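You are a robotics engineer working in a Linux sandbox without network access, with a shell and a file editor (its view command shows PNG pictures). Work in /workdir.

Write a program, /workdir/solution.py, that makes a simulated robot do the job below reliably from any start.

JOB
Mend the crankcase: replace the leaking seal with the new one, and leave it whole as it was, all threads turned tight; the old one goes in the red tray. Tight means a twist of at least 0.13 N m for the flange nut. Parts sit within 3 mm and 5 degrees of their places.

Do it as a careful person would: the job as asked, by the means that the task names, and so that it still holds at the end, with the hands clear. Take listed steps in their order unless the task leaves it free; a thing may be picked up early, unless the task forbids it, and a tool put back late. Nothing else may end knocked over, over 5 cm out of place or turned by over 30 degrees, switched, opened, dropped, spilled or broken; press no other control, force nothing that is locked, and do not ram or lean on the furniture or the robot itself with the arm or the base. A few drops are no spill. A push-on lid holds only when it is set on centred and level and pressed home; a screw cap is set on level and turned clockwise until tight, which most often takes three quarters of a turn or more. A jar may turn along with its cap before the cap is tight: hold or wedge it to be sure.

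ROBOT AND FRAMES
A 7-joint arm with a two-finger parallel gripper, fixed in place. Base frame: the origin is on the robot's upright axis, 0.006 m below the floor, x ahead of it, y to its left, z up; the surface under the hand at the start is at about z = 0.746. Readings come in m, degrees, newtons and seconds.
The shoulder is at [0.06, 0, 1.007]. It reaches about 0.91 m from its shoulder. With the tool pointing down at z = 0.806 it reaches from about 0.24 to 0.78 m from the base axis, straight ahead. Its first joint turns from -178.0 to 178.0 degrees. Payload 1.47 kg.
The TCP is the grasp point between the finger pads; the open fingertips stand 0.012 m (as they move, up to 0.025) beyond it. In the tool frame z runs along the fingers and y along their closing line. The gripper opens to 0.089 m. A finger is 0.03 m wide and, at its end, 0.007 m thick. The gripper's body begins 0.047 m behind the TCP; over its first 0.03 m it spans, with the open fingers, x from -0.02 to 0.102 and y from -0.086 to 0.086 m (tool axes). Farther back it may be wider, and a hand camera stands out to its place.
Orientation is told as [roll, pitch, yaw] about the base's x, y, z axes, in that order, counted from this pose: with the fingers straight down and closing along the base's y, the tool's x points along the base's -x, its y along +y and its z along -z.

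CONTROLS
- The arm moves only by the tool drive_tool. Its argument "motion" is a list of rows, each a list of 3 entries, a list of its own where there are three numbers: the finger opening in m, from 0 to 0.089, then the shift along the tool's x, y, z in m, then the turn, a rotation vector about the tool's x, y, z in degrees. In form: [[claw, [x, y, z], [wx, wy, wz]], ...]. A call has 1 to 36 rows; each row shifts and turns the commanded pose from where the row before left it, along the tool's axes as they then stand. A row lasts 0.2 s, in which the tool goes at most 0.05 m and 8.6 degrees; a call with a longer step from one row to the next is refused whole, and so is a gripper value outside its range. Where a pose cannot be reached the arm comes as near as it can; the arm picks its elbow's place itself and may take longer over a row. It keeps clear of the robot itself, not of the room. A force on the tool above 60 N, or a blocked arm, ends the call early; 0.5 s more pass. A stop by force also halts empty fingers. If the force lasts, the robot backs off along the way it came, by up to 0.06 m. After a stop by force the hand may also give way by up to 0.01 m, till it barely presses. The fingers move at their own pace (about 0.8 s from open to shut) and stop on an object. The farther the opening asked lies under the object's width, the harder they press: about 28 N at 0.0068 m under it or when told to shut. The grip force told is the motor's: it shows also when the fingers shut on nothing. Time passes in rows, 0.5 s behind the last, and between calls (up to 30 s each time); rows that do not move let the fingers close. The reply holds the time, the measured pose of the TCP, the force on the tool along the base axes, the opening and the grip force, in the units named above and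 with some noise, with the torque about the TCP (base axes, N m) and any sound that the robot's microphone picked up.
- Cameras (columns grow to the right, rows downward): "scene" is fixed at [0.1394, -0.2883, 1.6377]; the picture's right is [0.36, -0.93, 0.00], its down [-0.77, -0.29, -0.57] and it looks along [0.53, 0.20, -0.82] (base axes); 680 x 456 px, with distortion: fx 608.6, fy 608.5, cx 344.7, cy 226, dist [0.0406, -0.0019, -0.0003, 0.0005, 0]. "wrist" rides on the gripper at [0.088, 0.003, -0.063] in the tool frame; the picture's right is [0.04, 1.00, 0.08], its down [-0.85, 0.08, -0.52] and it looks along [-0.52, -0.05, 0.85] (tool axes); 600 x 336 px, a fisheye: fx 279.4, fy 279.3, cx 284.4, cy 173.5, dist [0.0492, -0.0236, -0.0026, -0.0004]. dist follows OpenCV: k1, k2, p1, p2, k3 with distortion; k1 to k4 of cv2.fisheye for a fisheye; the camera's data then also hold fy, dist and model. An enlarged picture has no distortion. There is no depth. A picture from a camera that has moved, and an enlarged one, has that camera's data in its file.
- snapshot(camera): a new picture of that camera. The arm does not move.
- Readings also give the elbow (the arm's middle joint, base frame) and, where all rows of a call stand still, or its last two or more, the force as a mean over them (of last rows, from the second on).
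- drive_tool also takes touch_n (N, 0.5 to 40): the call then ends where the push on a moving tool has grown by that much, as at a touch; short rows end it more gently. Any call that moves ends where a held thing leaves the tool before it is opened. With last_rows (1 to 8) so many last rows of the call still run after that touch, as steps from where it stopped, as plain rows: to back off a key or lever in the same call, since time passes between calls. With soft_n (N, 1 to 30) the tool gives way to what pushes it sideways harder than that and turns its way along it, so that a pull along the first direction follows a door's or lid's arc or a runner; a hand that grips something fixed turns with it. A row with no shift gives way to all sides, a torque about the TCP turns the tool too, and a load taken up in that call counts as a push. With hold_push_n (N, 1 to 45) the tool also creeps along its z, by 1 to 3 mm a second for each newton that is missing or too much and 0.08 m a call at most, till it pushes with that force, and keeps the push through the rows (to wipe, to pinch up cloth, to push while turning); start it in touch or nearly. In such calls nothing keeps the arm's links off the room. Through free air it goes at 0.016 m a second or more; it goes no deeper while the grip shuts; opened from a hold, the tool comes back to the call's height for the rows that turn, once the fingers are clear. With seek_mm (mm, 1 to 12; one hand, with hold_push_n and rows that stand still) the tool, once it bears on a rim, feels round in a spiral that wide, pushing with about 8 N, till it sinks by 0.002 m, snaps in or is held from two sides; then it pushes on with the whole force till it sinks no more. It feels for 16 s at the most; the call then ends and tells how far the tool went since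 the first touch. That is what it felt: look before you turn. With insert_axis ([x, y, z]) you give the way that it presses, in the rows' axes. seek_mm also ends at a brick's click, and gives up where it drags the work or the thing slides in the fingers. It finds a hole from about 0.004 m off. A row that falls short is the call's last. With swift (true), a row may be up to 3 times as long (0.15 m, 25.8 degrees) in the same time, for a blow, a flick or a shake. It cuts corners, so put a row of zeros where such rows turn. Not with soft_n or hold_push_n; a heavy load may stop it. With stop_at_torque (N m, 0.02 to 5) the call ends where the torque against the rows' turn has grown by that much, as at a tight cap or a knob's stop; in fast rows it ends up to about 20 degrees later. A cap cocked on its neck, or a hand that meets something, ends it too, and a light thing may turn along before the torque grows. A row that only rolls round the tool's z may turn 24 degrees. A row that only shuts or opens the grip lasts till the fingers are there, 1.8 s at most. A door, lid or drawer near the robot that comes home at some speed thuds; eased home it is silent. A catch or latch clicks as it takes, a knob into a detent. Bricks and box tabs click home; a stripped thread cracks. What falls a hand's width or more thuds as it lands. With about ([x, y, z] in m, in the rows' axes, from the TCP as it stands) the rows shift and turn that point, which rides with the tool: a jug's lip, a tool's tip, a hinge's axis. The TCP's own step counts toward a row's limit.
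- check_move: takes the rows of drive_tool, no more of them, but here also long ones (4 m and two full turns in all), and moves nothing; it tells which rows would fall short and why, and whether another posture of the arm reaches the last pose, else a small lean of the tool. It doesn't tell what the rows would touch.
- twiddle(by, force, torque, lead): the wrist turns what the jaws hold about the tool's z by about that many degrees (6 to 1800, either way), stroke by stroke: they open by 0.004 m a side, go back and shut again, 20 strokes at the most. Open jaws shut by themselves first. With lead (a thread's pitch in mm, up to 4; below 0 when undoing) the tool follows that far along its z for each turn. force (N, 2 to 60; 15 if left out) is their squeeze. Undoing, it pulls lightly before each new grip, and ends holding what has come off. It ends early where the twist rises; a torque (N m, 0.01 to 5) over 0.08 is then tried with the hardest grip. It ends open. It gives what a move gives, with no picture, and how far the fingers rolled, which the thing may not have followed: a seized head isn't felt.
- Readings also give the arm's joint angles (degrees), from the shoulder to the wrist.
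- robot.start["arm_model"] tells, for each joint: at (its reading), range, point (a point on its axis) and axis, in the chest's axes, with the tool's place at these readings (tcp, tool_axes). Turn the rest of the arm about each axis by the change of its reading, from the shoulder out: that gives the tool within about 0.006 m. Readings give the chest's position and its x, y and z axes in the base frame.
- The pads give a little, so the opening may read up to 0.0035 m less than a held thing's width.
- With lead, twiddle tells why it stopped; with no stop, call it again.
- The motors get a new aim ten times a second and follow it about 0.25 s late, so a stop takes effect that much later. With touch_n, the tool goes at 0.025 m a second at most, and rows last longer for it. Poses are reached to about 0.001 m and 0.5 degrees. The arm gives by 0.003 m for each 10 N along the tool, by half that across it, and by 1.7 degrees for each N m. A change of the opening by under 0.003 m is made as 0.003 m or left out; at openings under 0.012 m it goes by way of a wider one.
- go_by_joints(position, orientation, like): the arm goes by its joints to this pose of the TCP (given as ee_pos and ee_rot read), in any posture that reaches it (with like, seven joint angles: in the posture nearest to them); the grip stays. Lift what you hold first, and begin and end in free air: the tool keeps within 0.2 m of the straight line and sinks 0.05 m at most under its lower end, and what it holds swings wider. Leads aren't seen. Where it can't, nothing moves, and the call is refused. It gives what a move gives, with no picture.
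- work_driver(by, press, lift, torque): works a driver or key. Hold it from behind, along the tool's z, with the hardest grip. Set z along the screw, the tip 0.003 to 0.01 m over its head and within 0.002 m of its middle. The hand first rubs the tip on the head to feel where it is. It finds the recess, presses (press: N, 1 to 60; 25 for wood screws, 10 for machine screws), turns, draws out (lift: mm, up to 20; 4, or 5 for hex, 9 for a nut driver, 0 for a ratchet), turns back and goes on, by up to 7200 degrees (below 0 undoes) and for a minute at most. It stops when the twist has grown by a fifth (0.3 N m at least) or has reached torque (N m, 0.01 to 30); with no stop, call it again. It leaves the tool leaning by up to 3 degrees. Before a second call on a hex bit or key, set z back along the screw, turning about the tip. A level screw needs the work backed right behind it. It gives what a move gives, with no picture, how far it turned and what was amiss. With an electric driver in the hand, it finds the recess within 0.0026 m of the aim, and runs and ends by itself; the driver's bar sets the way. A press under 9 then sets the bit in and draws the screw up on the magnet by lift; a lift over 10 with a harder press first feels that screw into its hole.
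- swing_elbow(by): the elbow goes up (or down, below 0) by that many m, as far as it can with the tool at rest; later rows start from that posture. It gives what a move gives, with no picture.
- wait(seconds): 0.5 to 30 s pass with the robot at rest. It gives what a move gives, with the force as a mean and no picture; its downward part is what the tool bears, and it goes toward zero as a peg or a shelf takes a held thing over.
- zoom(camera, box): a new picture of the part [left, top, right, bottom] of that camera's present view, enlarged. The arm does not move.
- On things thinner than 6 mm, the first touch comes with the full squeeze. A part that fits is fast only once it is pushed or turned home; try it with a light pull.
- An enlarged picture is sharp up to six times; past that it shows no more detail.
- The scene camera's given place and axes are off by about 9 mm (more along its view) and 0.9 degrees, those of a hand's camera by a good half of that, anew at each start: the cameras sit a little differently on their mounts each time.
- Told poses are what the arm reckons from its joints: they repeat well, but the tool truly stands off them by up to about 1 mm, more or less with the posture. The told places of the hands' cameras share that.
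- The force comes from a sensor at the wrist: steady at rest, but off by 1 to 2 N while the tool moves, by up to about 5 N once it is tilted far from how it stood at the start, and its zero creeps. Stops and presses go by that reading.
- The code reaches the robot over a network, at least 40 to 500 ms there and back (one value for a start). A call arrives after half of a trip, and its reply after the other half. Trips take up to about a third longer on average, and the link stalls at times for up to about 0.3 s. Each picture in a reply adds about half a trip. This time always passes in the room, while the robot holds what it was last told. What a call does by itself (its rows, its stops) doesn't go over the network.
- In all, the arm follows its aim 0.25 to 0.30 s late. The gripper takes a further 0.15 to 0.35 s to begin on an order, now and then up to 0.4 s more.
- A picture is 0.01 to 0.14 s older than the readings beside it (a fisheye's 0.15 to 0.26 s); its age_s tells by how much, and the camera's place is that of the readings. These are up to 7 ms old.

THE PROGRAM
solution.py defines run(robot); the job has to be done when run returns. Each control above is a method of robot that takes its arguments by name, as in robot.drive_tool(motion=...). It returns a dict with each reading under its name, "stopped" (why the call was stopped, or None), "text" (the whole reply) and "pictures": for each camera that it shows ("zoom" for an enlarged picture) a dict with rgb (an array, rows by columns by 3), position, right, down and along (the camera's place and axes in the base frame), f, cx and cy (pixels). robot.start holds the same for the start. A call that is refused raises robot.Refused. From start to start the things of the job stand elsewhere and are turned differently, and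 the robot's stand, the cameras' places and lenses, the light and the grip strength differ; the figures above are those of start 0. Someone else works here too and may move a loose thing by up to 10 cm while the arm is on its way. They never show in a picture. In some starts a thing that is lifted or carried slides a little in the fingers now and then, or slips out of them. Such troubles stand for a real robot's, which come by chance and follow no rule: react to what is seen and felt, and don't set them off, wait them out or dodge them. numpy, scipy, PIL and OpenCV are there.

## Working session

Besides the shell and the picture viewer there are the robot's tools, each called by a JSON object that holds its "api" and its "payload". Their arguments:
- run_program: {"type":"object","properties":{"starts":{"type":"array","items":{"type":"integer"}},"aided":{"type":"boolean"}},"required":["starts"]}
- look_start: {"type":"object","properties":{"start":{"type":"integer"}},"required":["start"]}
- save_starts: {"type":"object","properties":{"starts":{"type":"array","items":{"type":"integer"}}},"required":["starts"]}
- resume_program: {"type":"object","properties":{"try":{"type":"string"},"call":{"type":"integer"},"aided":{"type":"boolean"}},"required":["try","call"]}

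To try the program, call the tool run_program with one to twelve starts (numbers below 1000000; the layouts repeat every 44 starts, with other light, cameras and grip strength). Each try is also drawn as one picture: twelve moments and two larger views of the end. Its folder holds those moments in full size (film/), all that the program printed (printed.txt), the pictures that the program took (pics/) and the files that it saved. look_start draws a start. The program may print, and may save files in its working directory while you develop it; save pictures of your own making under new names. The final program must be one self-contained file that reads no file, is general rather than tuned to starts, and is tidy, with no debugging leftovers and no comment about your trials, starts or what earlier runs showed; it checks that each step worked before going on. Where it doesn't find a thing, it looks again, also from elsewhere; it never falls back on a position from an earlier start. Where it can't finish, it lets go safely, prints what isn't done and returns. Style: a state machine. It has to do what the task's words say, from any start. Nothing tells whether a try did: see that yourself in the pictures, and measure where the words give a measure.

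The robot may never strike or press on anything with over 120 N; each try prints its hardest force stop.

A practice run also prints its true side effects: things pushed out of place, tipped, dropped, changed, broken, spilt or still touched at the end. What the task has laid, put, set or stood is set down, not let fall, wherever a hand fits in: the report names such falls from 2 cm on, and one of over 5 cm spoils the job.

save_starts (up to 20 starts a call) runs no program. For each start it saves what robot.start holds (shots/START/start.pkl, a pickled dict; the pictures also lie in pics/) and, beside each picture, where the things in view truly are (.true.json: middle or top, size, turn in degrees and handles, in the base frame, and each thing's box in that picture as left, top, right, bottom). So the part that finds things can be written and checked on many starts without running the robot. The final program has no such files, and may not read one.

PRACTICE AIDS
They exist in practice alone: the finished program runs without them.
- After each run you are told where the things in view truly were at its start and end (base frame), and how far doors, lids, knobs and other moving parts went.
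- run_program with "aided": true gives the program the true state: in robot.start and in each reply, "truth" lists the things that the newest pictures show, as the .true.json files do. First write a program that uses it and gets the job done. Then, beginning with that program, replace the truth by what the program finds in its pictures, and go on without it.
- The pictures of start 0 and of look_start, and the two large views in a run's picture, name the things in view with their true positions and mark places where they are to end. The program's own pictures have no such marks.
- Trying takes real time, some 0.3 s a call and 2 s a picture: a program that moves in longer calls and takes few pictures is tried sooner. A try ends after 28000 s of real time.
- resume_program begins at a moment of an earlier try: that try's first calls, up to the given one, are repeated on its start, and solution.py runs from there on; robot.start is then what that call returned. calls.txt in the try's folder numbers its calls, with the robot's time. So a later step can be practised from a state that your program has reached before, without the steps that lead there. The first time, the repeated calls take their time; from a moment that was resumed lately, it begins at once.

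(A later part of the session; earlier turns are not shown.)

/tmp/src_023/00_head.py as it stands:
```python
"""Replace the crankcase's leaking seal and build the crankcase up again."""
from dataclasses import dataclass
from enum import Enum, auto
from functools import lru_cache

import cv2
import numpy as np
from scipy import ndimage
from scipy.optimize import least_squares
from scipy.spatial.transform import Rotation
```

```bash
cd /workdir && cat src/80_repair.py
```

```text
# ---------------------------------------------------------------- the job

TABLE_GUESS = 0.746
STROKE = 60
STROKE_LEAD = THREAD_LEAD * STROKE / 360
TIGHT, TIGHTEN_TO = 0.15, 0.19
HARDEST_PUSH = 50
TIP_OVER = 57                            # by so many degrees a fallen nut is turned to bring it on its next face
DETOUR = np.array([(90, -140, 140), (-120, -150, 100)]) * MM
MOST_TROUBLES, MOST_STATES = 8, 60       # in one step of the plan


class State(Enum):
    FIND_CRANKCASE = auto()
    MEASURE = auto()
    SURVEY = auto()
    NEXT_STEP = auto()
    LOCATE = auto()
    SEARCH = auto()
    GRIP = auto()
    UNSCREW = auto()
    LIFT = auto()
    PARK = auto()
    DISCARD = auto()
    FIT = auto()
    PRESS = auto()
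    SCREW = auto()
    RECOVER = auto()
    GIVE_UP = auto()
    WITHDRAW = auto()
    DONE = auto()


class Repair:
    """The state machine. Each state is the method of its name and returns the next state.

    A step of the plan takes one part to its goal. LOCATE looks at that part before and after
    everything that is done to it, and picks the next state from where it is seen to be.
    """

    def __init__(self, robot):
        self.robot = robot
        self.arm = Arm(robot)
        self.eyes = Eyes(robot, self.arm)
        self.state = State.FIND_CRANKCASE
        self.label = self.bench = self.part = self.goal = None
        self.plan, self.troubles = [], []
        self.visited = []

    def run(self):
        while self.state is not State.DONE:
            self.state = self.step()

    def step(self):
        self.visited.append(self.state)
        try:
            return getattr(self, self.state.name.lower())()
        except (Trouble, self.robot.Refused, ValueError, cv2.error) as trouble:
            self.troubles.append(str(trouble))
            return {State.GIVE_UP: State.WITHDRAW, State.WITHDRAW: State.DONE}.get(self.state, State.RECOVER)

    # ------------------------------------------------------------ getting to know the bench

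    def find_crankcase(self):
        """Spot it from where the hand is, else from other places over the bench; confirm it by its label."""
        arm, eyes = self.arm, self.eyes
        for angle in (None, 0, -45, -90, 45):
            if angle is not None:
                arm.unfold(Pose(SHOULDER + heading(angle) * 0.4, hand_axes(angle + 150)).at(TABLE_GUESS + 0.37))
            for rough in filter(None, [best(spot_crankcase(view, TABLE_GUESS), 0.62)
                                       for view in (eyes.wide(), eyes.scene())]):
                label = rough.shifted(UP * LABEL_HEIGHT)
                tool = eyes.overhead(label.outer([0.02, 0, 0.2]), label.yaw)
                if in_reach(tool):
                    arm.unfold(tool)
                    view = eyes.close_up(label.outer(LABEL.points), 0.07)
                    self.label = match_label(view, label, 0.07, range(-10, 11, 5))
                    if self.label:
                        return State.MEASURE
        raise Trouble("the crankcase was not found")

    def measure(self):
        """Look at the label and the nuts from several sides and feel the pump's top, to calibrate on them."""
        arm, eyes = self.arm, self.eyes
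        label, sightings = self.label.at(TABLE_GUESS + LABEL_HEIGHT), []
        arm.claw = 0.0
        for side, place in ((0, (-35, 45, 95)), (0, (-35, -45, 95)), (-120, (-15, 0, 72)), (120, (-15, 0, 72)),
                            (0, (-15, 0, 72))):
            facing = label @ upright(STILL, side)
            arm.move(Pose(facing.outer(np.array(place) * MM), hand_axes(facing.yaw)))
            view = eyes.close_up(self.label.outer(LABEL.points), 0.022)
            seen = match_label(view, self.label, 0.028)
            if not seen:
                raise Trouble("the pump's label was not seen")
            sightings.append((view, seen.p, UP * LABEL_HEIGHT))
        arm.move(Pose(np.mean([seen for _, seen, _ in sightings[2:]], 0), arm.aim.R).at(label.p[2] + 0.05))
        if not arm.feel(arm.aim.shifted(-UP * 0.07), 4):
            raise Trouble("the pump's top was not felt")
        top = arm.pose.p[2] - tip_reach(arm.width)
        arm.move(arm.aim.shifted(UP * 0.02))

        self.bench = Bench(*eyes.calibrate(sightings, label, top))
        for nut in sorted(self.bench.nuts, key=lambda nut: wrap(nut.side - label.yaw)):
            crown = self.bench.case.inner(nut.seat.p + UP * nut.height) / nut.scale
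            for way_round in (1, -1):
                self.travel(self.above(nut.grasp(self.stroke_end(nut, way_round)), nut).shifted(UP * 0.01), nut.opening)
                view = eyes.close_up(nut.seat.outer(nut.outline.points), 8 * MM)
                seen = match(view, nut, nut.seat, 8 * MM)
                if not seen:
                    raise Trouble("one of the nuts was not seen")
                sightings.append((view, seen.p + UP * nut.height, crown))
        self.bench = Bench(*eyes.calibrate(sightings, label, top))
        return State.SURVEY

    def survey(self):
        """Look round from above for the leaflet, the tray, the new seal and bare table; make the plan."""
        bench = self.bench
        views = list(self.look_round(bench.case.p))
        bench.bare = spot_bare_table(views, bench.case)
        bench.leaflet = best((spot_leaflet(view, bench.case) for view in views), 0.3)
        for view in views:
            self.note_tray(view)
        blue = best((strength - flat_distance(point, bench.case.p), point)
                    for view in views for strength, point in spot_blue(view, bench.table))
        bench.new_seal.pose = upright(bench.ground(bench.free_spot(bench.new_seal) if blue is None else blue))
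        covers = [*bench.nuts, *bench.spacers, bench.pump, bench.shield]
        self.plan = [(part, State.PARK) for part in covers] + [(bench.old_seal, State.DISCARD)]
        self.plan += [(part, State.FIT) for part in (bench.new_seal, *covers[::-1])]
        return State.NEXT_STEP

    def look_round(self, point):
        """Wide pictures from above the point, to its sides."""
        place = toward(point, 0.35, 0.53, self.bench.table + 0.39)
        for side, lean in ((-90, 0), (0, 20), (90, 0)):
            self.travel(self.eyes.overhead(place, outward(place) + side, lean), WIDEST)
            yield self.eyes.wide()

    def note_tray(self, view):
        """Take the tray's place from the picture if it shows one near the crankcase."""
        for pose, size in spot_trays(view, self.bench.table):
            if flat_distance(pose.p, self.bench.case.p) < 0.5:
                self.bench.tray, self.bench.tray_size = pose, size
                return True
        return False

    # ------------------------------------------------------------ moving about and looking

    def travel(self, goal, opening=None):
        """Go up, over everything on the way, and down to the goal."""
        arm, bench = self.arm, self.bench
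        load = [hand_points(arm.claw), hand_points(opening or arm.claw)]
        load = np.concatenate(load + [part.hold.outer(part.surface()) for part in bench.parts if part.hold])
        direct = np.array([pose.outer(load) for pose in way(arm.aim, goal, 0.01, eased=False)])
        if np.linalg.norm((direct[-1] - arm.aim.outer(load))[:, :2], axis=1).max() < 0.02:
            z = max(arm.aim.p[2], goal.p[2])
        else:
            swept = np.array([pose.outer(load) for pose in way(arm.aim.at(0), goal.at(0), 0.01, eased=False)])
            z = max(0.015 - bench.clearance(swept, 0.012), bench.table + 0.06 - swept[..., 2].min())
        corners = [pose.at(z) for pose in (arm.aim, goal) if pose.p[2] < z - MM]
        arm.claw = opening or arm.claw
        arm.move(*corners, goal)

    def carry(self, goal):
        """Travel with the held part; to or from the stud behind the pump, go round the crankcase, not over it."""
        case = self.bench.case
        leaving, arriving = (flat_distance(pose.p, self.bench.nuts[0].seat.p) < 0.02 for pose in (self.arm.aim, goal))
        if leaving != arriving:
            for corner in DETOUR if leaving else DETOUR[::-1]:
                self.travel(Pose(case.outer(corner), hand_axes(case.yaw)))
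        self.travel(goal)

    def above(self, tool, part):
        """The tool pose raised till the hand is clear of the part, its post and what stands round it."""
        top = part.pose.outer(part.surface())[:, 2].max()
        top = max(top, part.post_top) + 0.012 if part.on_post() else top + 0.025
        tool = tool.shifted(UP * (top - tool.outer(hand_points(part.opening))[:, 2].min()))
        return tool if part.on_post() else self.bench.raised(tool, part.opening, part)

    def look_at(self, part):
        """Go above where the part is thought to be, ready to grip; returns its pose as seen, or None."""
        if part.kind.soft and part.on_post() and part.pose.p[2] > part.seat.p[2] + 6 * MM:
            return self.look_along_post(part)
        reach = 4 * MM if part.on_post() else 15 * MM
        self.travel(self.above(self.bench.grasp(part), part), part.opening)
        view = self.eyes.close_up(part.pose.outer(part.outline.points), reach)
        return match(view, part, part.pose, reach)

    def look_along_post(self, part):
        """Go above the part's post; returns the part's pose if it is anywhere on it, or None."""
        self.travel(Pose(part.seat.p, hand_axes(part.side)).at(part.post_top + part.height + 0.04), part.opening)
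        view = self.eyes.close_up(part.seat.outer(part.surface()), part.post_top - part.seat.p[2])
        return match_on_post(view, part)

    def look_down(self, part, middle):
        """Look from above at the bench round a point; returns the likeliest kinds and poses of the part there."""
        bench, step = self.bench, 3 * MM if part.kind is PUMP else 1.5 * MM
        places = bench.ground(middle + grid(0.115, step))
        places = places[(bench.heights(places, 0, part) < places[:, 2] + MM)
                        & (abs(np.linalg.norm((places - SHOULDER)[:, :2], axis=1) - 0.54) < 0.32)]
        eye = at_height(middle, bench.table + 0.26 + part.height)
        tools = [self.eyes.overhead(eye - heading(outward(eye)) * back, outward(eye) + side, lean)
                 for back, side, lean in ((0, 0, 20), (0, 140, 20), (0.1, 0, 40), (0.2, 0, 55))]
        tools = [tool for tool in tools if in_reach(tool)]
        if not tools or len(places) < 100:
            return []
        self.travel(bench.raised(tools[0], WIDEST), WIDEST)
        view, leads = self.eyes.close_up(places, part.radius), []
        for kind in (NUT, NUT_ON_ITS_SIDE, NUT_UPSIDE_DOWN) if part.proper is NUT else (part.proper,):
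            part.lie_as(kind)
            leads += [(score, kind, pose) for score, pose in match_anywhere(view, part, places, step)]
        return [(kind, pose) for _, kind, pose in sorted(leads, key=lambda lead: -lead[0])[:4]]

    def look_in_hand(self):
        """See how the held part lies in the fingers; returns how far it has slid."""
        part = self.part
        points = part.hold.outer(part.outline.points)
        seen = match_held(self.eyes.close_up(self.arm.pose.outer(points), 7 * MM), part)
        if not seen:
            raise Trouble(f"the {part.name} is no longer seen in the fingers")
        slide = np.linalg.norm(seen.outer(part.outline.points) - points, axis=1).mean()
        if slide > 0.9 * MM or part.kind is PUMP:
            part.hold = seen
        return slide

    def holding(self):
        """Whether the fingers are still kept apart by the part they took."""
        return bool(self.part and self.part.hold) and self.arm.width > self.arm.claw + 0.15 * self.part.squeeze

    def let_go(self, room=None):
        """Open the fingers, note where the part is left, and rise clear of it."""
        arm, part = self.arm, self.part
        if part.hold:
            pose, part.hold = arm.pose @ part.hold, None
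            part.pose = upright(pose.p if part.on_post(pose) else self.bench.ground(pose.p), pose.yaw)
        arm.grip(part.width + room if room else part.opening)
        arm.move(arm.aim.at(max(arm.aim.p[2], self.above(arm.aim, part).p[2])))

    # ------------------------------------------------------------ choosing what to do

    def next_step(self):
        self.troubles, self.visited = [], []
        if not self.plan:
            print("Done: the new seal is in, the crankcase is whole and tight, the old seal is in the tray.")
            return State.WITHDRAW
        self.part, self.goal = self.plan.pop(0)
        return State.LOCATE

    def locate(self):
        part = self.part
        if len(self.visited) > MOST_STATES:
            self.troubles.append(f"the {part.name} does not stay where it is put")
            return State.GIVE_UP
        seen = self.look_at(part)
        if not seen:
            return State.SEARCH
        moved = flat_distance(seen.p, part.pose.p)
        part.pose = seen
        if moved > 4 * MM:
            return State.LOCATE
        if self.goal is State.FIT and part.on_post():
            off = np.linalg.norm(seen.p - part.seat.p)
            if part.kind is NUT and not part.fast:
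                return State.SCREW
            if part.kind is NEW_SEAL and not part.fast and off < 6 * MM:
                return State.PRESS
            if off < 2 * MM and seen.tilt < 3:
                return State.NEXT_STEP
        if self.goal is State.PARK and not part.on_post():
            return State.NEXT_STEP
        if self.goal is State.DISCARD and part.laid:
            self.arm.move(self.arm.aim.at(self.bench.table + 0.16))
            if self.note_tray(self.eyes.wide()) and self.bench.in_tray(part.pose.p, 0.012):
                return State.NEXT_STEP
        return State.GRIP

    def search(self):
        """Look for a part that is not where it was left: along its post, then from above in wider circles."""
        part, lost = self.part, self.part.pose.p
        seen = flat_distance(lost, part.seat.p) < 0.03 and self.look_along_post(part)
        if seen:
            part.pose = seen
            return State.LOCATE
        for offset in sorted(grid(0.33, 0.16), key=np.linalg.norm):
            for kind, pose in self.look_down(part, lost + offset):
                part.lie_as(kind)
                part.pose = pose
                if self.look_at(part):
                    return State.LOCATE
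        self.troubles.append(f"the {part.name} was not found where the hand can take it")
        return State.GIVE_UP

    # ------------------------------------------------------------ taking a part

    def close_on(self, part):
        """Go down round the part from above it and shut the fingers."""
        arm, grasp = self.arm, self.bench.grasp(part)
        self.travel(self.above(grasp, part), part.opening)
        if arm.feel(grasp, 7, 5 * MM):
            if arm.pose.p[2] > grasp.p[2] + MM:
                raise Trouble(f"the fingers met something on the way to the {part.name}")
            arm.move(arm.aim.shifted(UP * MM))
        arm.grip(part.width - part.squeeze)
        if not -3.5 * MM < arm.width - part.width < 2 * MM:
            raise Trouble(f"the fingers did not shut on the {part.name}")

    def grip(self):
        arm, part = self.arm, self.part
        self.close_on(part)
        side = wrist_angles(arm.aim)[1]
        guess = upright(part.pose.p, side - part.kind.sides[0])
        view = self.eyes.close_up(guess.outer(part.outline.points), 6 * MM)
        seen = match(view, part, guess, 3 * MM, FAIR_FIT)
        if not seen:
            raise Trouble(f"the {part.name} was not seen between the fingers")
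        part.pose, part.hold = seen, view.tool.inverse() @ seen
        part.square = np.linalg.norm(wrist_angles(arm.aim)[0]) < 2
        if part.on_post() and part.fast and self.goal is not State.FIT:
            part.seat = upright(seen.p, seen.yaw if part.kind is PUMP else part.seat.yaw)
        if part.kind is OLD_SEAL:
            self.bench.new_seal.seat = part.seat
        part.fast = part.laid = False
        return State.UNSCREW if part.kind is NUT and part.on_post() else State.LIFT

    def stroke_end(self, nut, way_round):
        """The camera's bearing at the end of a stroke: clockwise for 1, the other way for -1."""
        most = WRIST_RANGE - STROKE / 2
        middle = wrap(nut.side - outward(nut.seat.p))
        middle += np.clip(np.clip(middle, -most, most) - middle, -15, 15)
        return outward(nut.seat.p) + middle - way_round * STROKE / 2

    def unscrew(self):
        """Undo the nut by strokes that keep the hand off the pump, till a light pull lifts it."""
        arm, nut = self.arm, self.part
        flats, lead = arm.width, STROKE_LEAD * nut.scale
        arm.roll(wrist_angles(arm.aim)[1] - self.stroke_end(nut, -1), 10)
        length = max([SHORTEST_THREAD] + [other.thread - 2 * lead for other in self.bench.nuts if not other.on_post()])
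        count = max(1, int((length - nut.thread) / lead))
        for _ in range(14):
            arm.strokes(-STROKE, nut.opening, [lead] * count)
            turning = arm.aim
            nut.thread += count * lead
            if arm.width > flats + 0.7 * MM:
                self.let_go()
                return State.LOCATE
            if not arm.feel(turning.shifted(UP * 5 * MM), 5) and self.holding():
                return State.LIFT
            arm.move(turning)
            count = 2
        raise Trouble("the nut does not come off")

    def lift(self):
        arm, part = self.arm, self.part
        if part.on_post():
            rise = part.post_top + 6 * MM - (arm.aim @ part.hold).p[2]
            if arm.feel(arm.aim.shifted(UP * rise), 40 if part.kind.post is SHAFT else 12, 5 * MM):
                raise Trouble(f"the {part.name} does not come off")
        else:
            arm.move(arm.aim.shifted(UP * 0.012))
        return self.goal if part.square or self.goal is not State.FIT else State.PARK

    # ------------------------------------------------------------ putting it down

    def resting(self, axes, spot):
        """The tool pose with these axes at which the held part, or else a finger, rests on the spot."""
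        part, tool = self.part, Pose(STILL, axes)
        surface = (tool @ part.hold).outer(part.surface())
        lowest = min(surface[:, 2].min(), tool.outer(hand_points(part.width))[:, 2].min())
        return tool.shifted(spot - at_height((tool @ part.hold).p, lowest))

    def set_down(self, spot, leans):
        """Carry the held part to the spot and lower it till it touches."""
        arm, part = self.arm, self.part
        for _ in range(3):
            level = [turn(UP * yaw) @ part.hold.R.T for yaw in range(0, 360, 15)]
            side = wrist_angles(arm.aim)[1]
            tool = self.bench.roomiest(
                [(lean / 8 + abs(wrap(bearing(axes[:, 0]) - side)) / 150,
                  self.resting(turn(heading(bearing(axes[:, 0]) - 90) * lean) @ axes, spot))
                 for axes in level for lean in leans], part)
            self.carry(tool.shifted(UP * 0.018))
            if self.look_in_hand() < 2.5 * MM:
                break
        if not arm.feel(tool.shifted(-UP * 0.012), 9 if part.kind is PUMP else 3.5):
            raise Trouble(f"nothing was felt under the {part.name}")
        if arm.pose.p[2] - tool.p[2] > 5 * MM:
            self.bench.bare[np.linalg.norm((PLAN - spot)[..., :2], axis=-1) < part.radius] = False
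            raise Trouble(f"the {part.name} did not come down level with its spot")

    def park(self):
        part = self.part
        self.set_down(self.bench.free_spot(part), [TIP_OVER if part.kind.fallen else 0])
        self.let_go()
        part.lie_as(part.proper)
        return State.LOCATE

    def discard(self):
        arm, bench, part = self.arm, self.bench, self.part
        places = [bench.tray.p] if bench.tray else []
        for place, side in [(place, side) for place in places + [bench.case.p] for side in (-70, 0, 70)]:
            self.travel(Pose(toward(place, 0.3, 0.68, bench.table + 0.2), hand_axes(outward(place) + side)))
            if self.note_tray(self.eyes.wide()):
                break
        else:
            raise Trouble("the red tray was not found")
        self.set_down(bench.tray.p + UP * TRAY_FLOOR, (0, 8, 16, 24, 32))
        self.let_go(8 * MM)
        part.laid = True
        return State.LOCATE

    def fit(self):
        """Lower the held part over its post, feeling round for the way in if it lands on the tip."""
        arm, part = self.arm, self.part
        seat = upright(part.seat.p, self.stroke_end(part, -1)) if part.kind is NUT else part.seat
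        self.carry(seat.at(part.post_top + 5 * MM) @ part.hold.inverse())
        over, arm.heard = arm.aim.p[2], ""
        for offset in [STILL, STILL] + [heading(part.side + angle) * 1.2 * MM for angle in (180, 0, 90, 270)]:
            self.look_in_hand()
            if (arm.pose @ part.hold).tilt > 4 and self.visited.count(State.FIT) < 4:
                break
            tool = seat.shifted(offset) @ part.hold.inverse()
            arm.align(tool.at(arm.aim.p[2]))
            if self.lower(tool):
                part.fast = part.kind not in (NUT, NEW_SEAL)
                self.let_go()
                part.pose = upright(seat.p, part.pose.yaw).at(seat.p[2] if part.fast else part.pose.p[2])
                return State.LOCATE
            if arm.feel(arm.aim.at(min(over, arm.aim.p[2] + 0.015)), 25, 5 * MM):
                break
        arm.feel(arm.aim.at(over + 2 * MM), 25, 5 * MM)
        raise Trouble(f"the {part.name} does not go on")

    def lower(self, tool):
        """Go down till the part touches; returns whether it has reached its seat, or a nut has caught its thread."""
        arm, part = self.arm, self.part
        force, nearly = {NUT: 3.5, PUMP: 11, SHIELD: 11}.get(part.kind, 8), tool.p[2] + 5 * MM
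        if part.kind.soft:
            arm.wiggle(tool.at(max(nearly, arm.aim.p[2] - 0.02)))
        arm.feel(tool.shifted(-UP * (force * 0.6 + 2) * MM), force, 2.5 * MM)
        if part.kind is not NUT:
            if arm.pose.p[2] > nearly and not part.kind.soft:
                arm.seek()
            return arm.pose.p[2] < nearly
        arm.roll(STROKE)
        turned = arm.aim
        caught = arm.feel(turned.shifted(UP * 4 * MM), 3.5)
        if caught:
            arm.move(turned)
        return caught

    # ------------------------------------------------------------ making it fast

    def press(self):
        """Push the seal straight down with a fingertip on either side of the shaft, harder till it snaps home."""
        arm, seal = self.arm, self.part
        opening = 2 * SHAFT[0] * seal.scale + 4 * MM
        home = Pose(seal.seat.p + UP * (seal.height + tip_reach(opening)), hand_axes(outward(seal.seat.p)))
        self.travel(self.above(home, seal), opening)
        idle = arm.force
        arm.feel(home.shifted(-UP * 6 * MM), 5, 5 * MM)
        touch = arm.aim
        for _ in range(20):
            push = arm.force - idle
            if push[2] > HARDEST_PUSH or (push[2] > 10 and "snap" in arm.heard):
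                break
            deeper = arm.aim.shifted(at_height(push * 0.2 * MM, -3 * MM))
            arm.follow([deeper, deeper])
        arm.claw = opening + 8 * MM
        arm.move(touch, self.above(touch, seal))
        if "snap" not in arm.heard and (touch.p[2] > home.p[2] + 2.5 * MM or self.visited.count(State.PRESS) < 3):
            raise Trouble("the new seal does not snap home")
        seal.pose, seal.fast = seal.seat, True
        return State.LOCATE

    def screw(self):
        """Run the nut down by quick strokes, feel for its seat by slow ones, and tighten it by small turns."""
        arm, nut = self.arm, self.part
        slack, lead, end = arm.twist, STROKE_LEAD * nut.scale, self.stroke_end(nut, 1)
        self.close_on(nut)
        rise = nut.pose.p[2] - nut.seat.p[2]
        lowest, flats = arm.aim.p[2] - rise, arm.width
        seated = arm.roll(wrist_angles(arm.aim)[1] - end, 5, stop_at_torque=0.06)
        if not seated:
            seated = arm.strokes(STROKE, nut.opening, [-lead] * (int(min(rise, nut.thread) / lead) - 6))
        nut.thread = 0.0
        for _ in range(18):
            nut.pose = nut.seat.shifted(UP * (arm.aim.p[2] - lowest))
            if arm.width > flats + 0.7 * MM:
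                self.let_go()
                return State.LOCATE
            while seated or arm.twist - slack > 0.05:
                if self.tighten(slack, end):
                    self.let_go()
                    nut.pose, nut.fast = nut.seat, True
                    return State.LOCATE
                seated = arm.roll(max(0, wrist_angles(arm.aim)[1] - end), 5, stop_at_torque=0.06)
            arm.grip(nut.opening)
            arm.move(arm.aim.at(max(lowest, arm.aim.p[2] - lead)))
            arm.roll(-STROKE)
            slack = arm.twist
            arm.grip(nut.width - nut.squeeze)
            seated = arm.roll(STROKE, 5, stop_at_torque=0.06)
        raise Trouble("the nut does not get tight")

    def tighten(self, slack, end):
        """Turn on by small steps while the twist grows; returns False if the nut turns freely after all."""
        arm, twists = self.arm, [self.arm.twist - slack]
        while twists[-1] < TIGHTEN_TO and wrist_angles(arm.aim)[1] > end - 18:
            arm.roll(3)
            twists.append(arm.twist - slack)
            if max(twists) < 0.04:
                return False
            if twists[-1] < max(twists) - 0.03:
                break
        if max(twists) < TIGHT:
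            raise Trouble("the fingers slipped round the nut before it was tight")
        return True

    # ------------------------------------------------------------ trouble, and the end

    def recover(self):
        """Put down or let go of what is in the hand, and take the step up again."""
        if len(self.troubles) > MOST_TROUBLES:
            return State.GIVE_UP
        if not self.part:
            self.arm.move(self.arm.aim.at(TABLE_GUESS + 0.32))
            return State.FIND_CRANKCASE
        lost = self.part.hold and not self.holding()
        if self.holding():
            held = self.arm.pose @ self.part.hold
            if not self.part.on_post(held):
                return State.PARK
            self.arm.feel(self.arm.aim.shifted(UP * (self.part.seat.p - held.p)[2]), 5)
        self.let_go()
        return State.SEARCH if lost else State.LOCATE

    def give_up(self):
        arm, part = self.arm, self.part
        tasks = {State.PARK: "take off the {}", State.DISCARD: "put the {} in the red tray", State.FIT: "fit the {}"}
        left = [tasks[goal].format(part.name) for part, goal in [(part, self.goal)] + self.plan if part]
        print(f"Stopped: {self.troubles[-1]}. Not done: {', '.join(left) or 'the whole job'}.")
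        if self.holding():
            arm.feel(arm.aim.at(self.bench.table), 9, 5 * MM)
        if part:
            self.let_go()
        return State.WITHDRAW

    def withdraw(self):
        arm = self.arm
        if self.bench:
            place = toward(self.bench.case.p, 0.37, 0.37, self.bench.table + 0.32)
            self.travel(Pose(place, hand_axes(outward(place))), WIDEST)
        else:
            arm.move(arm.aim.at(TABLE_GUESS + 0.32))
        return State.DONE


def run(robot):
    Repair(robot).run()
```

```bash
cd /workdir && cat src/00_head.py src/10_geometry.py src/20_sizes.py src/35_models.py src/65_match.py
```

```text
"""Replace the crankcase's leaking seal and build the crankcase up again."""
from dataclasses import dataclass, replace
from enum import Enum, auto
from functools import lru_cache

import cv2
import numpy as np
from scipy import ndimage
from scipy.optimize import least_squares
from scipy.spatial.transform import Rotation

# ---------------------------------------------------------------- geometry

MM = 0.001
UP = np.array([0.0, 0.0, 1.0])
FINGERS_DOWN = np.diag([-1.0, 1.0, -1.0])


def wrap(angle, period=360.0):
    return (angle + period / 2) % period - period / 2


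def heading(angle):
    return np.array([np.cos(np.radians(angle)), np.sin(np.radians(angle)), 0.0])


def bearing(vector):
    return float(np.degrees(np.arctan2(vector[1], vector[0])))


def flat_distance(a, b):
    return float(np.hypot(a[0] - b[0], a[1] - b[1]))


def box_distance(points, low, high):
    return np.maximum(low - points[..., :2], points[..., :2] - high).max(-1)


def at_height(point, z):
    return np.array([point[0], point[1], z])


def turn(vector):
    """Rotation matrix of a rotation vector in degrees."""
    return Rotation.from_rotvec(vector, degrees=True).as_matrix()


def turn_vector(matrix):
    return Rotation.from_matrix(matrix).as_rotvec(degrees=True)


def hand_axes(side, lean=0.0):
    """Tool axes with the camera toward the bearing `side` and the fingers leaning that way."""
    return turn(heading(side - 90) * lean) @ turn(UP * (side + 180)) @ FINGERS_DOWN


class Pose:
    """A place `p` and axes `R`."""

    def __init__(self, p, R=None):
        self.p = np.array(p, float)
        self.R = np.eye(3) if R is None else R

    def __matmul__(self, other):
        return Pose(self.p + self.R @ other.p, self.R @ other.R)

    def inverse(self):
        return Pose(-self.R.T @ self.p, self.R.T)

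    def outer(self, points):
        return np.asarray(points) @ self.R.T + self.p

    def inner(self, points):
        return (np.asarray(points) - self.p) @ self.R

    def shifted(self, shift):
        return Pose(self.p + shift, self.R)

    def at(self, z):
        return Pose(at_height(self.p, z), self.R)

    def nudged(self, step, axes=np.eye(3)):
        """Shifted by step[:3] (mm) and turned on the spot by step[3:] (degrees), in `axes`."""
        return Pose(self.p + axes @ step[:3] * MM, turn(axes @ step[3:]) @ self.R)

    @property
    def yaw(self):
        return bearing(self.R[:, 0])

    @property
    def tilt(self):
        return float(np.degrees(np.arccos(np.clip(self.R[2, 2], -1, 1))))


def upright(point, yaw=0.0):
    return Pose(point, turn(UP * yaw))


# ---------------------------------------------------------------- the hand's shape and reach

WIDEST = 0.089
SHOULDER = np.array([0.06, 0.0, 1.007])
ARM_LENGTH, HAND_LENGTH, WRIST_OFFSET, WRIST_RANGE = 0.644, 0.2467, 0.076, 160


def outward(point):
    """The bearing of a point from the shoulder."""
    return bearing(point - SHOULDER)


def toward(point, nearest, farthest, z):
    """The point at height z, moved along the line from the shoulder till it is within these distances."""
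    return at_height(SHOULDER + heading(outward(point)) * np.clip(flat_distance(point, SHOULDER), nearest, farthest), z)


def tip_reach(width):
    """How far the fingertips stand beyond the TCP at this opening."""
    return float(np.interp(width / MM, [0, 12, 20, 35, 50, 70, 89],
                           [23.4, 24.2, 24.4, 23.7, 21.9, 17.7, 11.5])) * MM


def finger_boxes(width):
    """Boxes in the tool frame round both fingers and their links."""
    tip, half = tip_reach(width), width / 2
    for side in (-1, 1):
        for depth, thickness, front, back in ((16, 8, -0.5, 42), (11, 16, 7, 42), (17, 50, 36, 90)):
            near, far = sorted([side * (half + 0.3 * MM), side * (half + thickness * MM)])
            yield (np.array([-depth * MM, near, tip - back * MM]),
                   np.array([depth * MM, far, tip - front * MM]))


def hand_points(width):
    """Points in the tool frame on the fingers, links, palm and camera, and on its line of sight."""
    tip, half = tip_reach(width) / MM, width / MM / 2
    knuckle = 60 + 0.6 * half
    sections = [(15, half, tip), (15, half + 7, tip), (10, half + 13, tip - 10), (12, half + 17, tip - 36),
                (16, (half + 17 + knuckle) / 2, -30), (16, knuckle, -48), (22, 30, -47), (22, 10, -47),
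                (35, 50, -100), (75, 25, -130), (45, 45, -220)]
    points = [(x, side * y, z) for depth, y, z in sections for side in (-1, 1) for x in np.linspace(-depth, depth, 5)]
    points += [(x, y, z) for x, z in ((70, -55), (88, -47), (104, -47), (112, -80)) for y in (-20, 0, 24)]
    points += [(88 * part, 0, tip - (63 + tip) * part) for part in (0.3, 0.5, 0.7)]
    return np.array(points) * MM


def wrist_angles(tool):
    """The tool's lean as a rotation vector, and the camera's bearing within half a turn of outward."""
    axis = np.cross(-UP, tool.R[:, 2])
    lean = axis / (np.linalg.norm(axis) + 1e-12) * np.degrees(np.arctan2(np.linalg.norm(axis), -tool.R[2, 2]))
    return lean, outward(tool.p) + wrap(bearing(turn(-lean) @ tool.R[:, 0]) - outward(tool.p))


def blend(start, goal, fraction):
    """A tool pose on the straight way; the wrist turns the way round that keeps it off its stop."""
    (lean, side), (last_lean, last_side) = wrist_angles(start), wrist_angles(goal)
    return Pose(start.p + fraction * (goal.p - start.p),
                turn(lean + fraction * (last_lean - lean)) @ hand_axes(side + fraction * (last_side - side)))


def way(start, goal, step, eased=True):
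    """Tool poses from start to goal, one for each row of a move."""
    (lean, side), (last_lean, last_side) = wrist_angles(start), wrist_angles(goal)
    angle = np.linalg.norm(last_lean - lean) + abs(last_side - side)
    count = max(np.linalg.norm(goal.p - start.p) / step, angle / 8) * (1.5 if eased else 1)
    fractions = np.linspace(0, 1, int(count) + 2)[1:]
    return [blend(start, goal, f * f * (3 - 2 * f) if eased else f) for f in fractions]


def overreach(tool):
    """By how much the wrist would stand farther from the shoulder than the arm is long."""
    span = tool.p - HAND_LENGTH * tool.R[:, 2] - SHOULDER
    along = span @ tool.R[:, 2]
    return np.hypot(np.sqrt(span @ span - along ** 2) - WRIST_OFFSET, along) - ARM_LENGTH


def in_reach(tool):
    return -0.47 < overreach(tool) < -0.009 and abs(wrist_angles(tool)[1] - outward(tool.p)) < WRIST_RANGE


def reachable(tool):
    """The tool pose, leaned outward about the fingertips as far as it takes for the arm to get there."""
    tips = tool.outer([0, 0, 0.025])
    for _ in range(4):
        tilt = turn(heading(outward(tips) - 90) * np.degrees(max(0, overreach(tool)) / (HAND_LENGTH + 0.025)))
        tool = Pose(tips + tilt @ (tool.p - tips), tilt @ tool.R)
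    return tool


# ---------------------------------------------------------------- the parts, at their nominal size

STUD_CIRCLE = 88.5 * MM
STUD_BEARINGS = (0, 120, 240)
STUD = 3.8 * MM, 100.9 * MM          # radius, and height of the top over the table
SHAFT = 10.4 * MM, 135 * MM
THREAD_LEAD = 1.25 * MM
SHORTEST_THREAD = 5.5 * MM
FIRM_SQUEEZE, LIGHT_SQUEEZE = 8 * MM, 2.5 * MM
LABEL_HEIGHT, PUMP_TOP = 176.2 * MM, 177.2 * MM
TRAY_FLOOR, TRAY_RIM, PLATE_TOP = 4 * MM, 21 * MM, 12 * MM
PLATE = np.array([[-87, -102], [106, 131]]) * MM
LEAFLET_WIDTH, LEAFLET_DEPTH, LEAFLET_HEIGHT = 0.41, 0.145, 0.25
BRASS_MARKS = [heading(a) * STUD_CIRCLE + UP * 0.097 for a in STUD_BEARINGS] + [
    np.array([-0.031, 0, 0.163]), np.array([-0.083, 0, 0.03])]
# Bulks are upright cylinders (x, y, radius, top) that enclose a thing.
CASTING_BULK = np.array([(0, 0, 80, 68), (0, 0, 25, 78), (0, 0, 11, 135), (50, 87, 45, 66), (-83, 0, 12, 42)]
                        + [(*heading(a)[:2] * 88.5, r, top) for a in STUD_BEARINGS
                           for r, top in ((15, 73), (4, 101))]) * MM


@dataclass(eq=False)
class Kind:
    name: str
    outline: Outline
    bulk: np.ndarray
    seat: float                      # height of its underside over the table when fitted
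    post: tuple                      # what it is slid over
    pinch: np.ndarray                # the point between the finger pads
    width: float                     # across the pinch
    bite: float                      # how far the fingertips go past the pinch
    gap: float = 12 * MM             # how much wider the fingers open
    squeeze: float = FIRM_SQUEEZE    # how much narrower they shut
    period: float = 0.0              # the turn after which it looks the same; 0 if round
    sides: tuple = tuple(range(0, 360, 15))    # where the camera may point while it is gripped
    soft: bool = False               # whether it squashes when it is not on its post
    fallen: bool = False             # whether this is the shape of a part that has fallen over


def label_edges(z):
    return polygon([(6.8, 16.15, z), (-6.8, 16.15, z), (-6.8, -16.15, z), (6.8, -16.15, z)], 14)


def pump_outline():
    """The label, and the two feet that the camera sees from the side at which the pump is gripped."""
    curves = label_edges(103.2)
    for angle in (0, 240):
        foot = heading(angle)[:2] * STUD_CIRCLE / MM
        curves += [ring(4.4, 10.7, centre=foot, count=20),
                   ring(10.5, 10, centre=foot, arc=(angle - 90, angle + 90), count=16)]
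    return Outline(curves, np.array([(0, 0, 27, 20, 70), (0, 0, 21, 70, 102)]) * MM)


def seal_kind(name, squeeze):
    outline = Outline([ring(19.25, 13.5, count=72), ring(14.3, 13.5), ring(13.25, 13.5)])
    return Kind(name, outline, np.array([(0, 0, 19.3, 13.5)]) * MM, 73.5 * MM, SHAFT,
                UP * 9.5 * MM, 38.7 * MM, 3.7 * MM, 13 * MM, squeeze, soft=True)


def fallen_nut(rest, top, period, sides):
    """A nut that has come to the pose `rest`; it is pinched across its flange."""
    corners = [heading(angle) * 7.25 for angle in range(30, 391, 60)]
    curves = [ring(8, 0, "bottom"), ring(4.7, 0, "bottom", count=24), ring(8, 0, "side"), ring(8, 1.6, "side"),
              ring(4.08, 10.6, count=24)]
    for a, b in zip(corners, corners[1:]):
        flat = heading(bearing(a + b))
        curves += [line(a + UP * 10.6, b + UP * 10.6, 6, facing) for facing in (flat, UP)]
        curves += [line(corner + UP * 3, corner + UP * 10.6, 6, flat) for corner in (a, b)]
    outline = Outline([(rest.outer(points), along @ rest.R.T, facing @ rest.R.T) for points, along, facing in curves])
    return replace(NUT, outline=outline, bulk=np.array([(0, 0, 8.1, top)]) * MM, pinch=rest.outer(UP * 0.8 * MM),
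                   width=16 * MM, bite=4 * MM, period=period, sides=sides, fallen=True)


LABEL = Outline(label_edges(0))
LEAFLET = Outline([line((145 * up, 0, 250 * up), (145 * up, 410, 250 * up), 16) for up in (0, 0.46, 0.9, 1)]
                  + [line((0, y, 0), (145, y, 250), 10) for y in (0, 107, 205, 303, 410)])
NUT = Kind("nut", Outline(polygon([heading(a) * 7.25 + UP * 10.6 for a in range(0, 360, 60)], 8)
                          + [ring(4.08, 10.6), ring(8.0, 0, "side")]),
           np.array([(0, 0, 8.1, 10.6)]) * MM, 91.2 * MM, STUD, UP * 6.3 * MM, 12.7 * MM, 3 * MM,
           gap=9 * MM, period=60, sides=tuple(range(0, 360, 60)))
SPACER = Kind("spacer", Outline([ring(9.55, 7.3, count=60), ring(4.95, 7.6, count=36),
                                 ring(4.25, 6.8, count=36), ring(9.55, 0.4, "side")]),
              np.array([(0, 0, 9.5, 7.5)]) * MM, 83.7 * MM, STUD, UP * 3.8 * MM, 19 * MM, 2.2 * MM)
PUMP = Kind("pump", pump_outline(),
            np.array([(0, 0, 38, 104), (-32, 0, 16, 102)]
                     + [(*heading(a)[:2] * out, 14, top) for a in STUD_BEARINGS
                        for out, top in ((45, 45), (66, 28), (88.5, 11))]) * MM,
            73 * MM, SHAFT, np.array([-13, 0, 94]) * MM, 64 * MM, 5.5 * MM,
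            gap=25 * MM, squeeze=13 * MM, period=360, sides=(-90,))
SHIELD = Kind("splash shield", Outline([ring(27.05, 24, count=72), ring(11.05, 24), ring(27, 0, "side", count=72)]),
              np.array([(0, 0, 27.2, 24)]) * MM, 67.3 * MM, SHAFT, UP * 15 * MM, 54.5 * MM, 6 * MM, 16 * MM)
OLD_SEAL = seal_kind("leaking seal", FIRM_SQUEEZE)
NEW_SEAL = seal_kind("new seal", LIGHT_SQUEEZE)
NUT_ON_ITS_SIDE = fallen_nut(Pose(np.array([-5, 0, 8.1]) * MM, turn([0, 100, 0])), 16, 360, (0, 180))
NUT_UPSIDE_DOWN = fallen_nut(Pose(UP * 10.6 * MM, turn([0, 180, 0])), 10.6, 60, NUT.sides)


# ---------------------------------------------------------------- recognising a part from close by

GOOD_FIT, FAIR_FIT = 0.55, 0.42      # the lower one does where the fingers feel the part as well


def turned(pose, angles):
    return [pose @ upright(STILL, angle) for angle in angles]


def yaws(part, step, most=180):
    """Turns either way that shift the part's rim by `step` each, as far as it looks different."""
    pitch = np.degrees(step / part.radius)
    count = round(min(most, part.kind.period / 2) / pitch)
    return np.arange(-count, count + 1) * pitch


def match(view, part, guess, reach, least=GOOD_FIT):
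    """The part's pose within `reach` of the guess and as high as the guess, or None if it is not there."""
    outline, period = part.outline_in(view, guess), part.kind.period
    angles = yaws(part, 1.5 * MM, 6 if part.kind is PUMP else 180)
    step = max(0.5 * MM, reach / 25)
    return best((refine(view, outline, pose, [3, 3, 0, 0, 0, 10 * bool(period)])
                 for pose in search(view, outline, turned(guess, angles), grid(reach, step), step)), least)


def match_on_post(view, part):
    """The part's pose anywhere along its post, where a seal may hang tilted, or None."""
    period = part.kind.period
    rises = np.arange(-MM, part.post_top - part.seat.p[2] + MM, 0.5 * MM)
    shifts = (rises[:, None, None] * UP + grid(0.5 * MM, 0.5 * MM)).reshape(-1, 3)
    level = turned(part.seat, yaws(part, 1.5 * MM, 0 if part.kind is PUMP else 180))
    tilted = [part.seat @ Pose(STILL, turn(heading(angle) * 8)) for angle in range(0, 360, 60)]
    rated = []
    for guesses, play in [(level, 0)] + [(tilted, 5)] * part.kind.soft:
        for guess in search(view, part.outline, guesses, shifts, 0.5 * MM):
            score, pose = refine(view, part.outline_in(view, guess), guess, [1, 1, 0, play, play, 10 * bool(period)])
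            rated.append((score - 0.01 * play, pose))
    return best(rated, GOOD_FIT)


def match_anywhere(view, part, places, step):
    """Scores and poses of the things that look like the part, standing at any of the places."""
    guesses = turned(upright(places[0]), yaws(part, 2 * step))
    rated = [refine(view, part.outline, pose, [3, 3, 0, 0, 0, 10 * bool(part.kind.period)], reaches=(5, 3, 2))
             for pose in search(view, part.outline, guesses, places - places[0], step, 12)]
    return [(score, pose) for score, pose in rated
            if pose is best((pair for pair in rated if flat_distance(pair[1].p, pose.p) < 0.01), 0.5)]


def match_held(view, part):
    """How the part lies in the fingers, or None if it is not seen there.

    One view does not tell the distance well, so a slide is taken to have gone along the fingers.
    """
    axes, guess = view.tool.R, view.tool @ part.hold
    pinch, outline, guesses = Pose(guess.outer(part.pinch), axes), part.outline_in(view, guess), []
    for reach in (1, 10):
        swings = np.linspace(-2.5 * reach, 2.5 * reach, 2 * reach + 1) * min(1, 0.04 / part.height)
        swung = [pinch @ Pose(STILL, turn([0, swing, 0])) @ pinch.inverse() @ guess for swing in swings]
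        guesses += search(view, outline, swung, grid(reach * MM, 0.8 * MM, [axes[:, 2], axes[:, 0]]), 0.8 * MM)
    slack = [2, 0.3, 2, 0.3, 5, 0.5 * bool(part.kind.period)]
    pose = best((refine(view, outline, pose, slack, axes) for pose in guesses), FAIR_FIT)
    if not pose:
        return None
    ray = pose.outer(part.pinch) - view.pose.p
    return view.tool.inverse() @ pose.shifted(-ray * pinch.inner(pose.outer(part.pinch))[0] / (ray @ axes[:, 0]))


def match_label(view, guess, reach, angles=(0,)):
    """The pose of the pump's label near a rough guess, or None."""
    ray = guess.p - view.pose.p
    ray /= np.linalg.norm(ray)
    shifts = grid(reach, 1.3 * MM)
    guesses = [pose for depth in (-24, -12, 0, 12, 24)
               for pose in search(view, LABEL, turned(guess.shifted(ray * depth * MM), angles), shifts, 1.3 * MM)]
    return best((refine(view, LABEL, pose, [5, 5, 10, 0, 0, 5], reaches=(12, 8, 5, 3)) for pose in guesses), 0.85)
```

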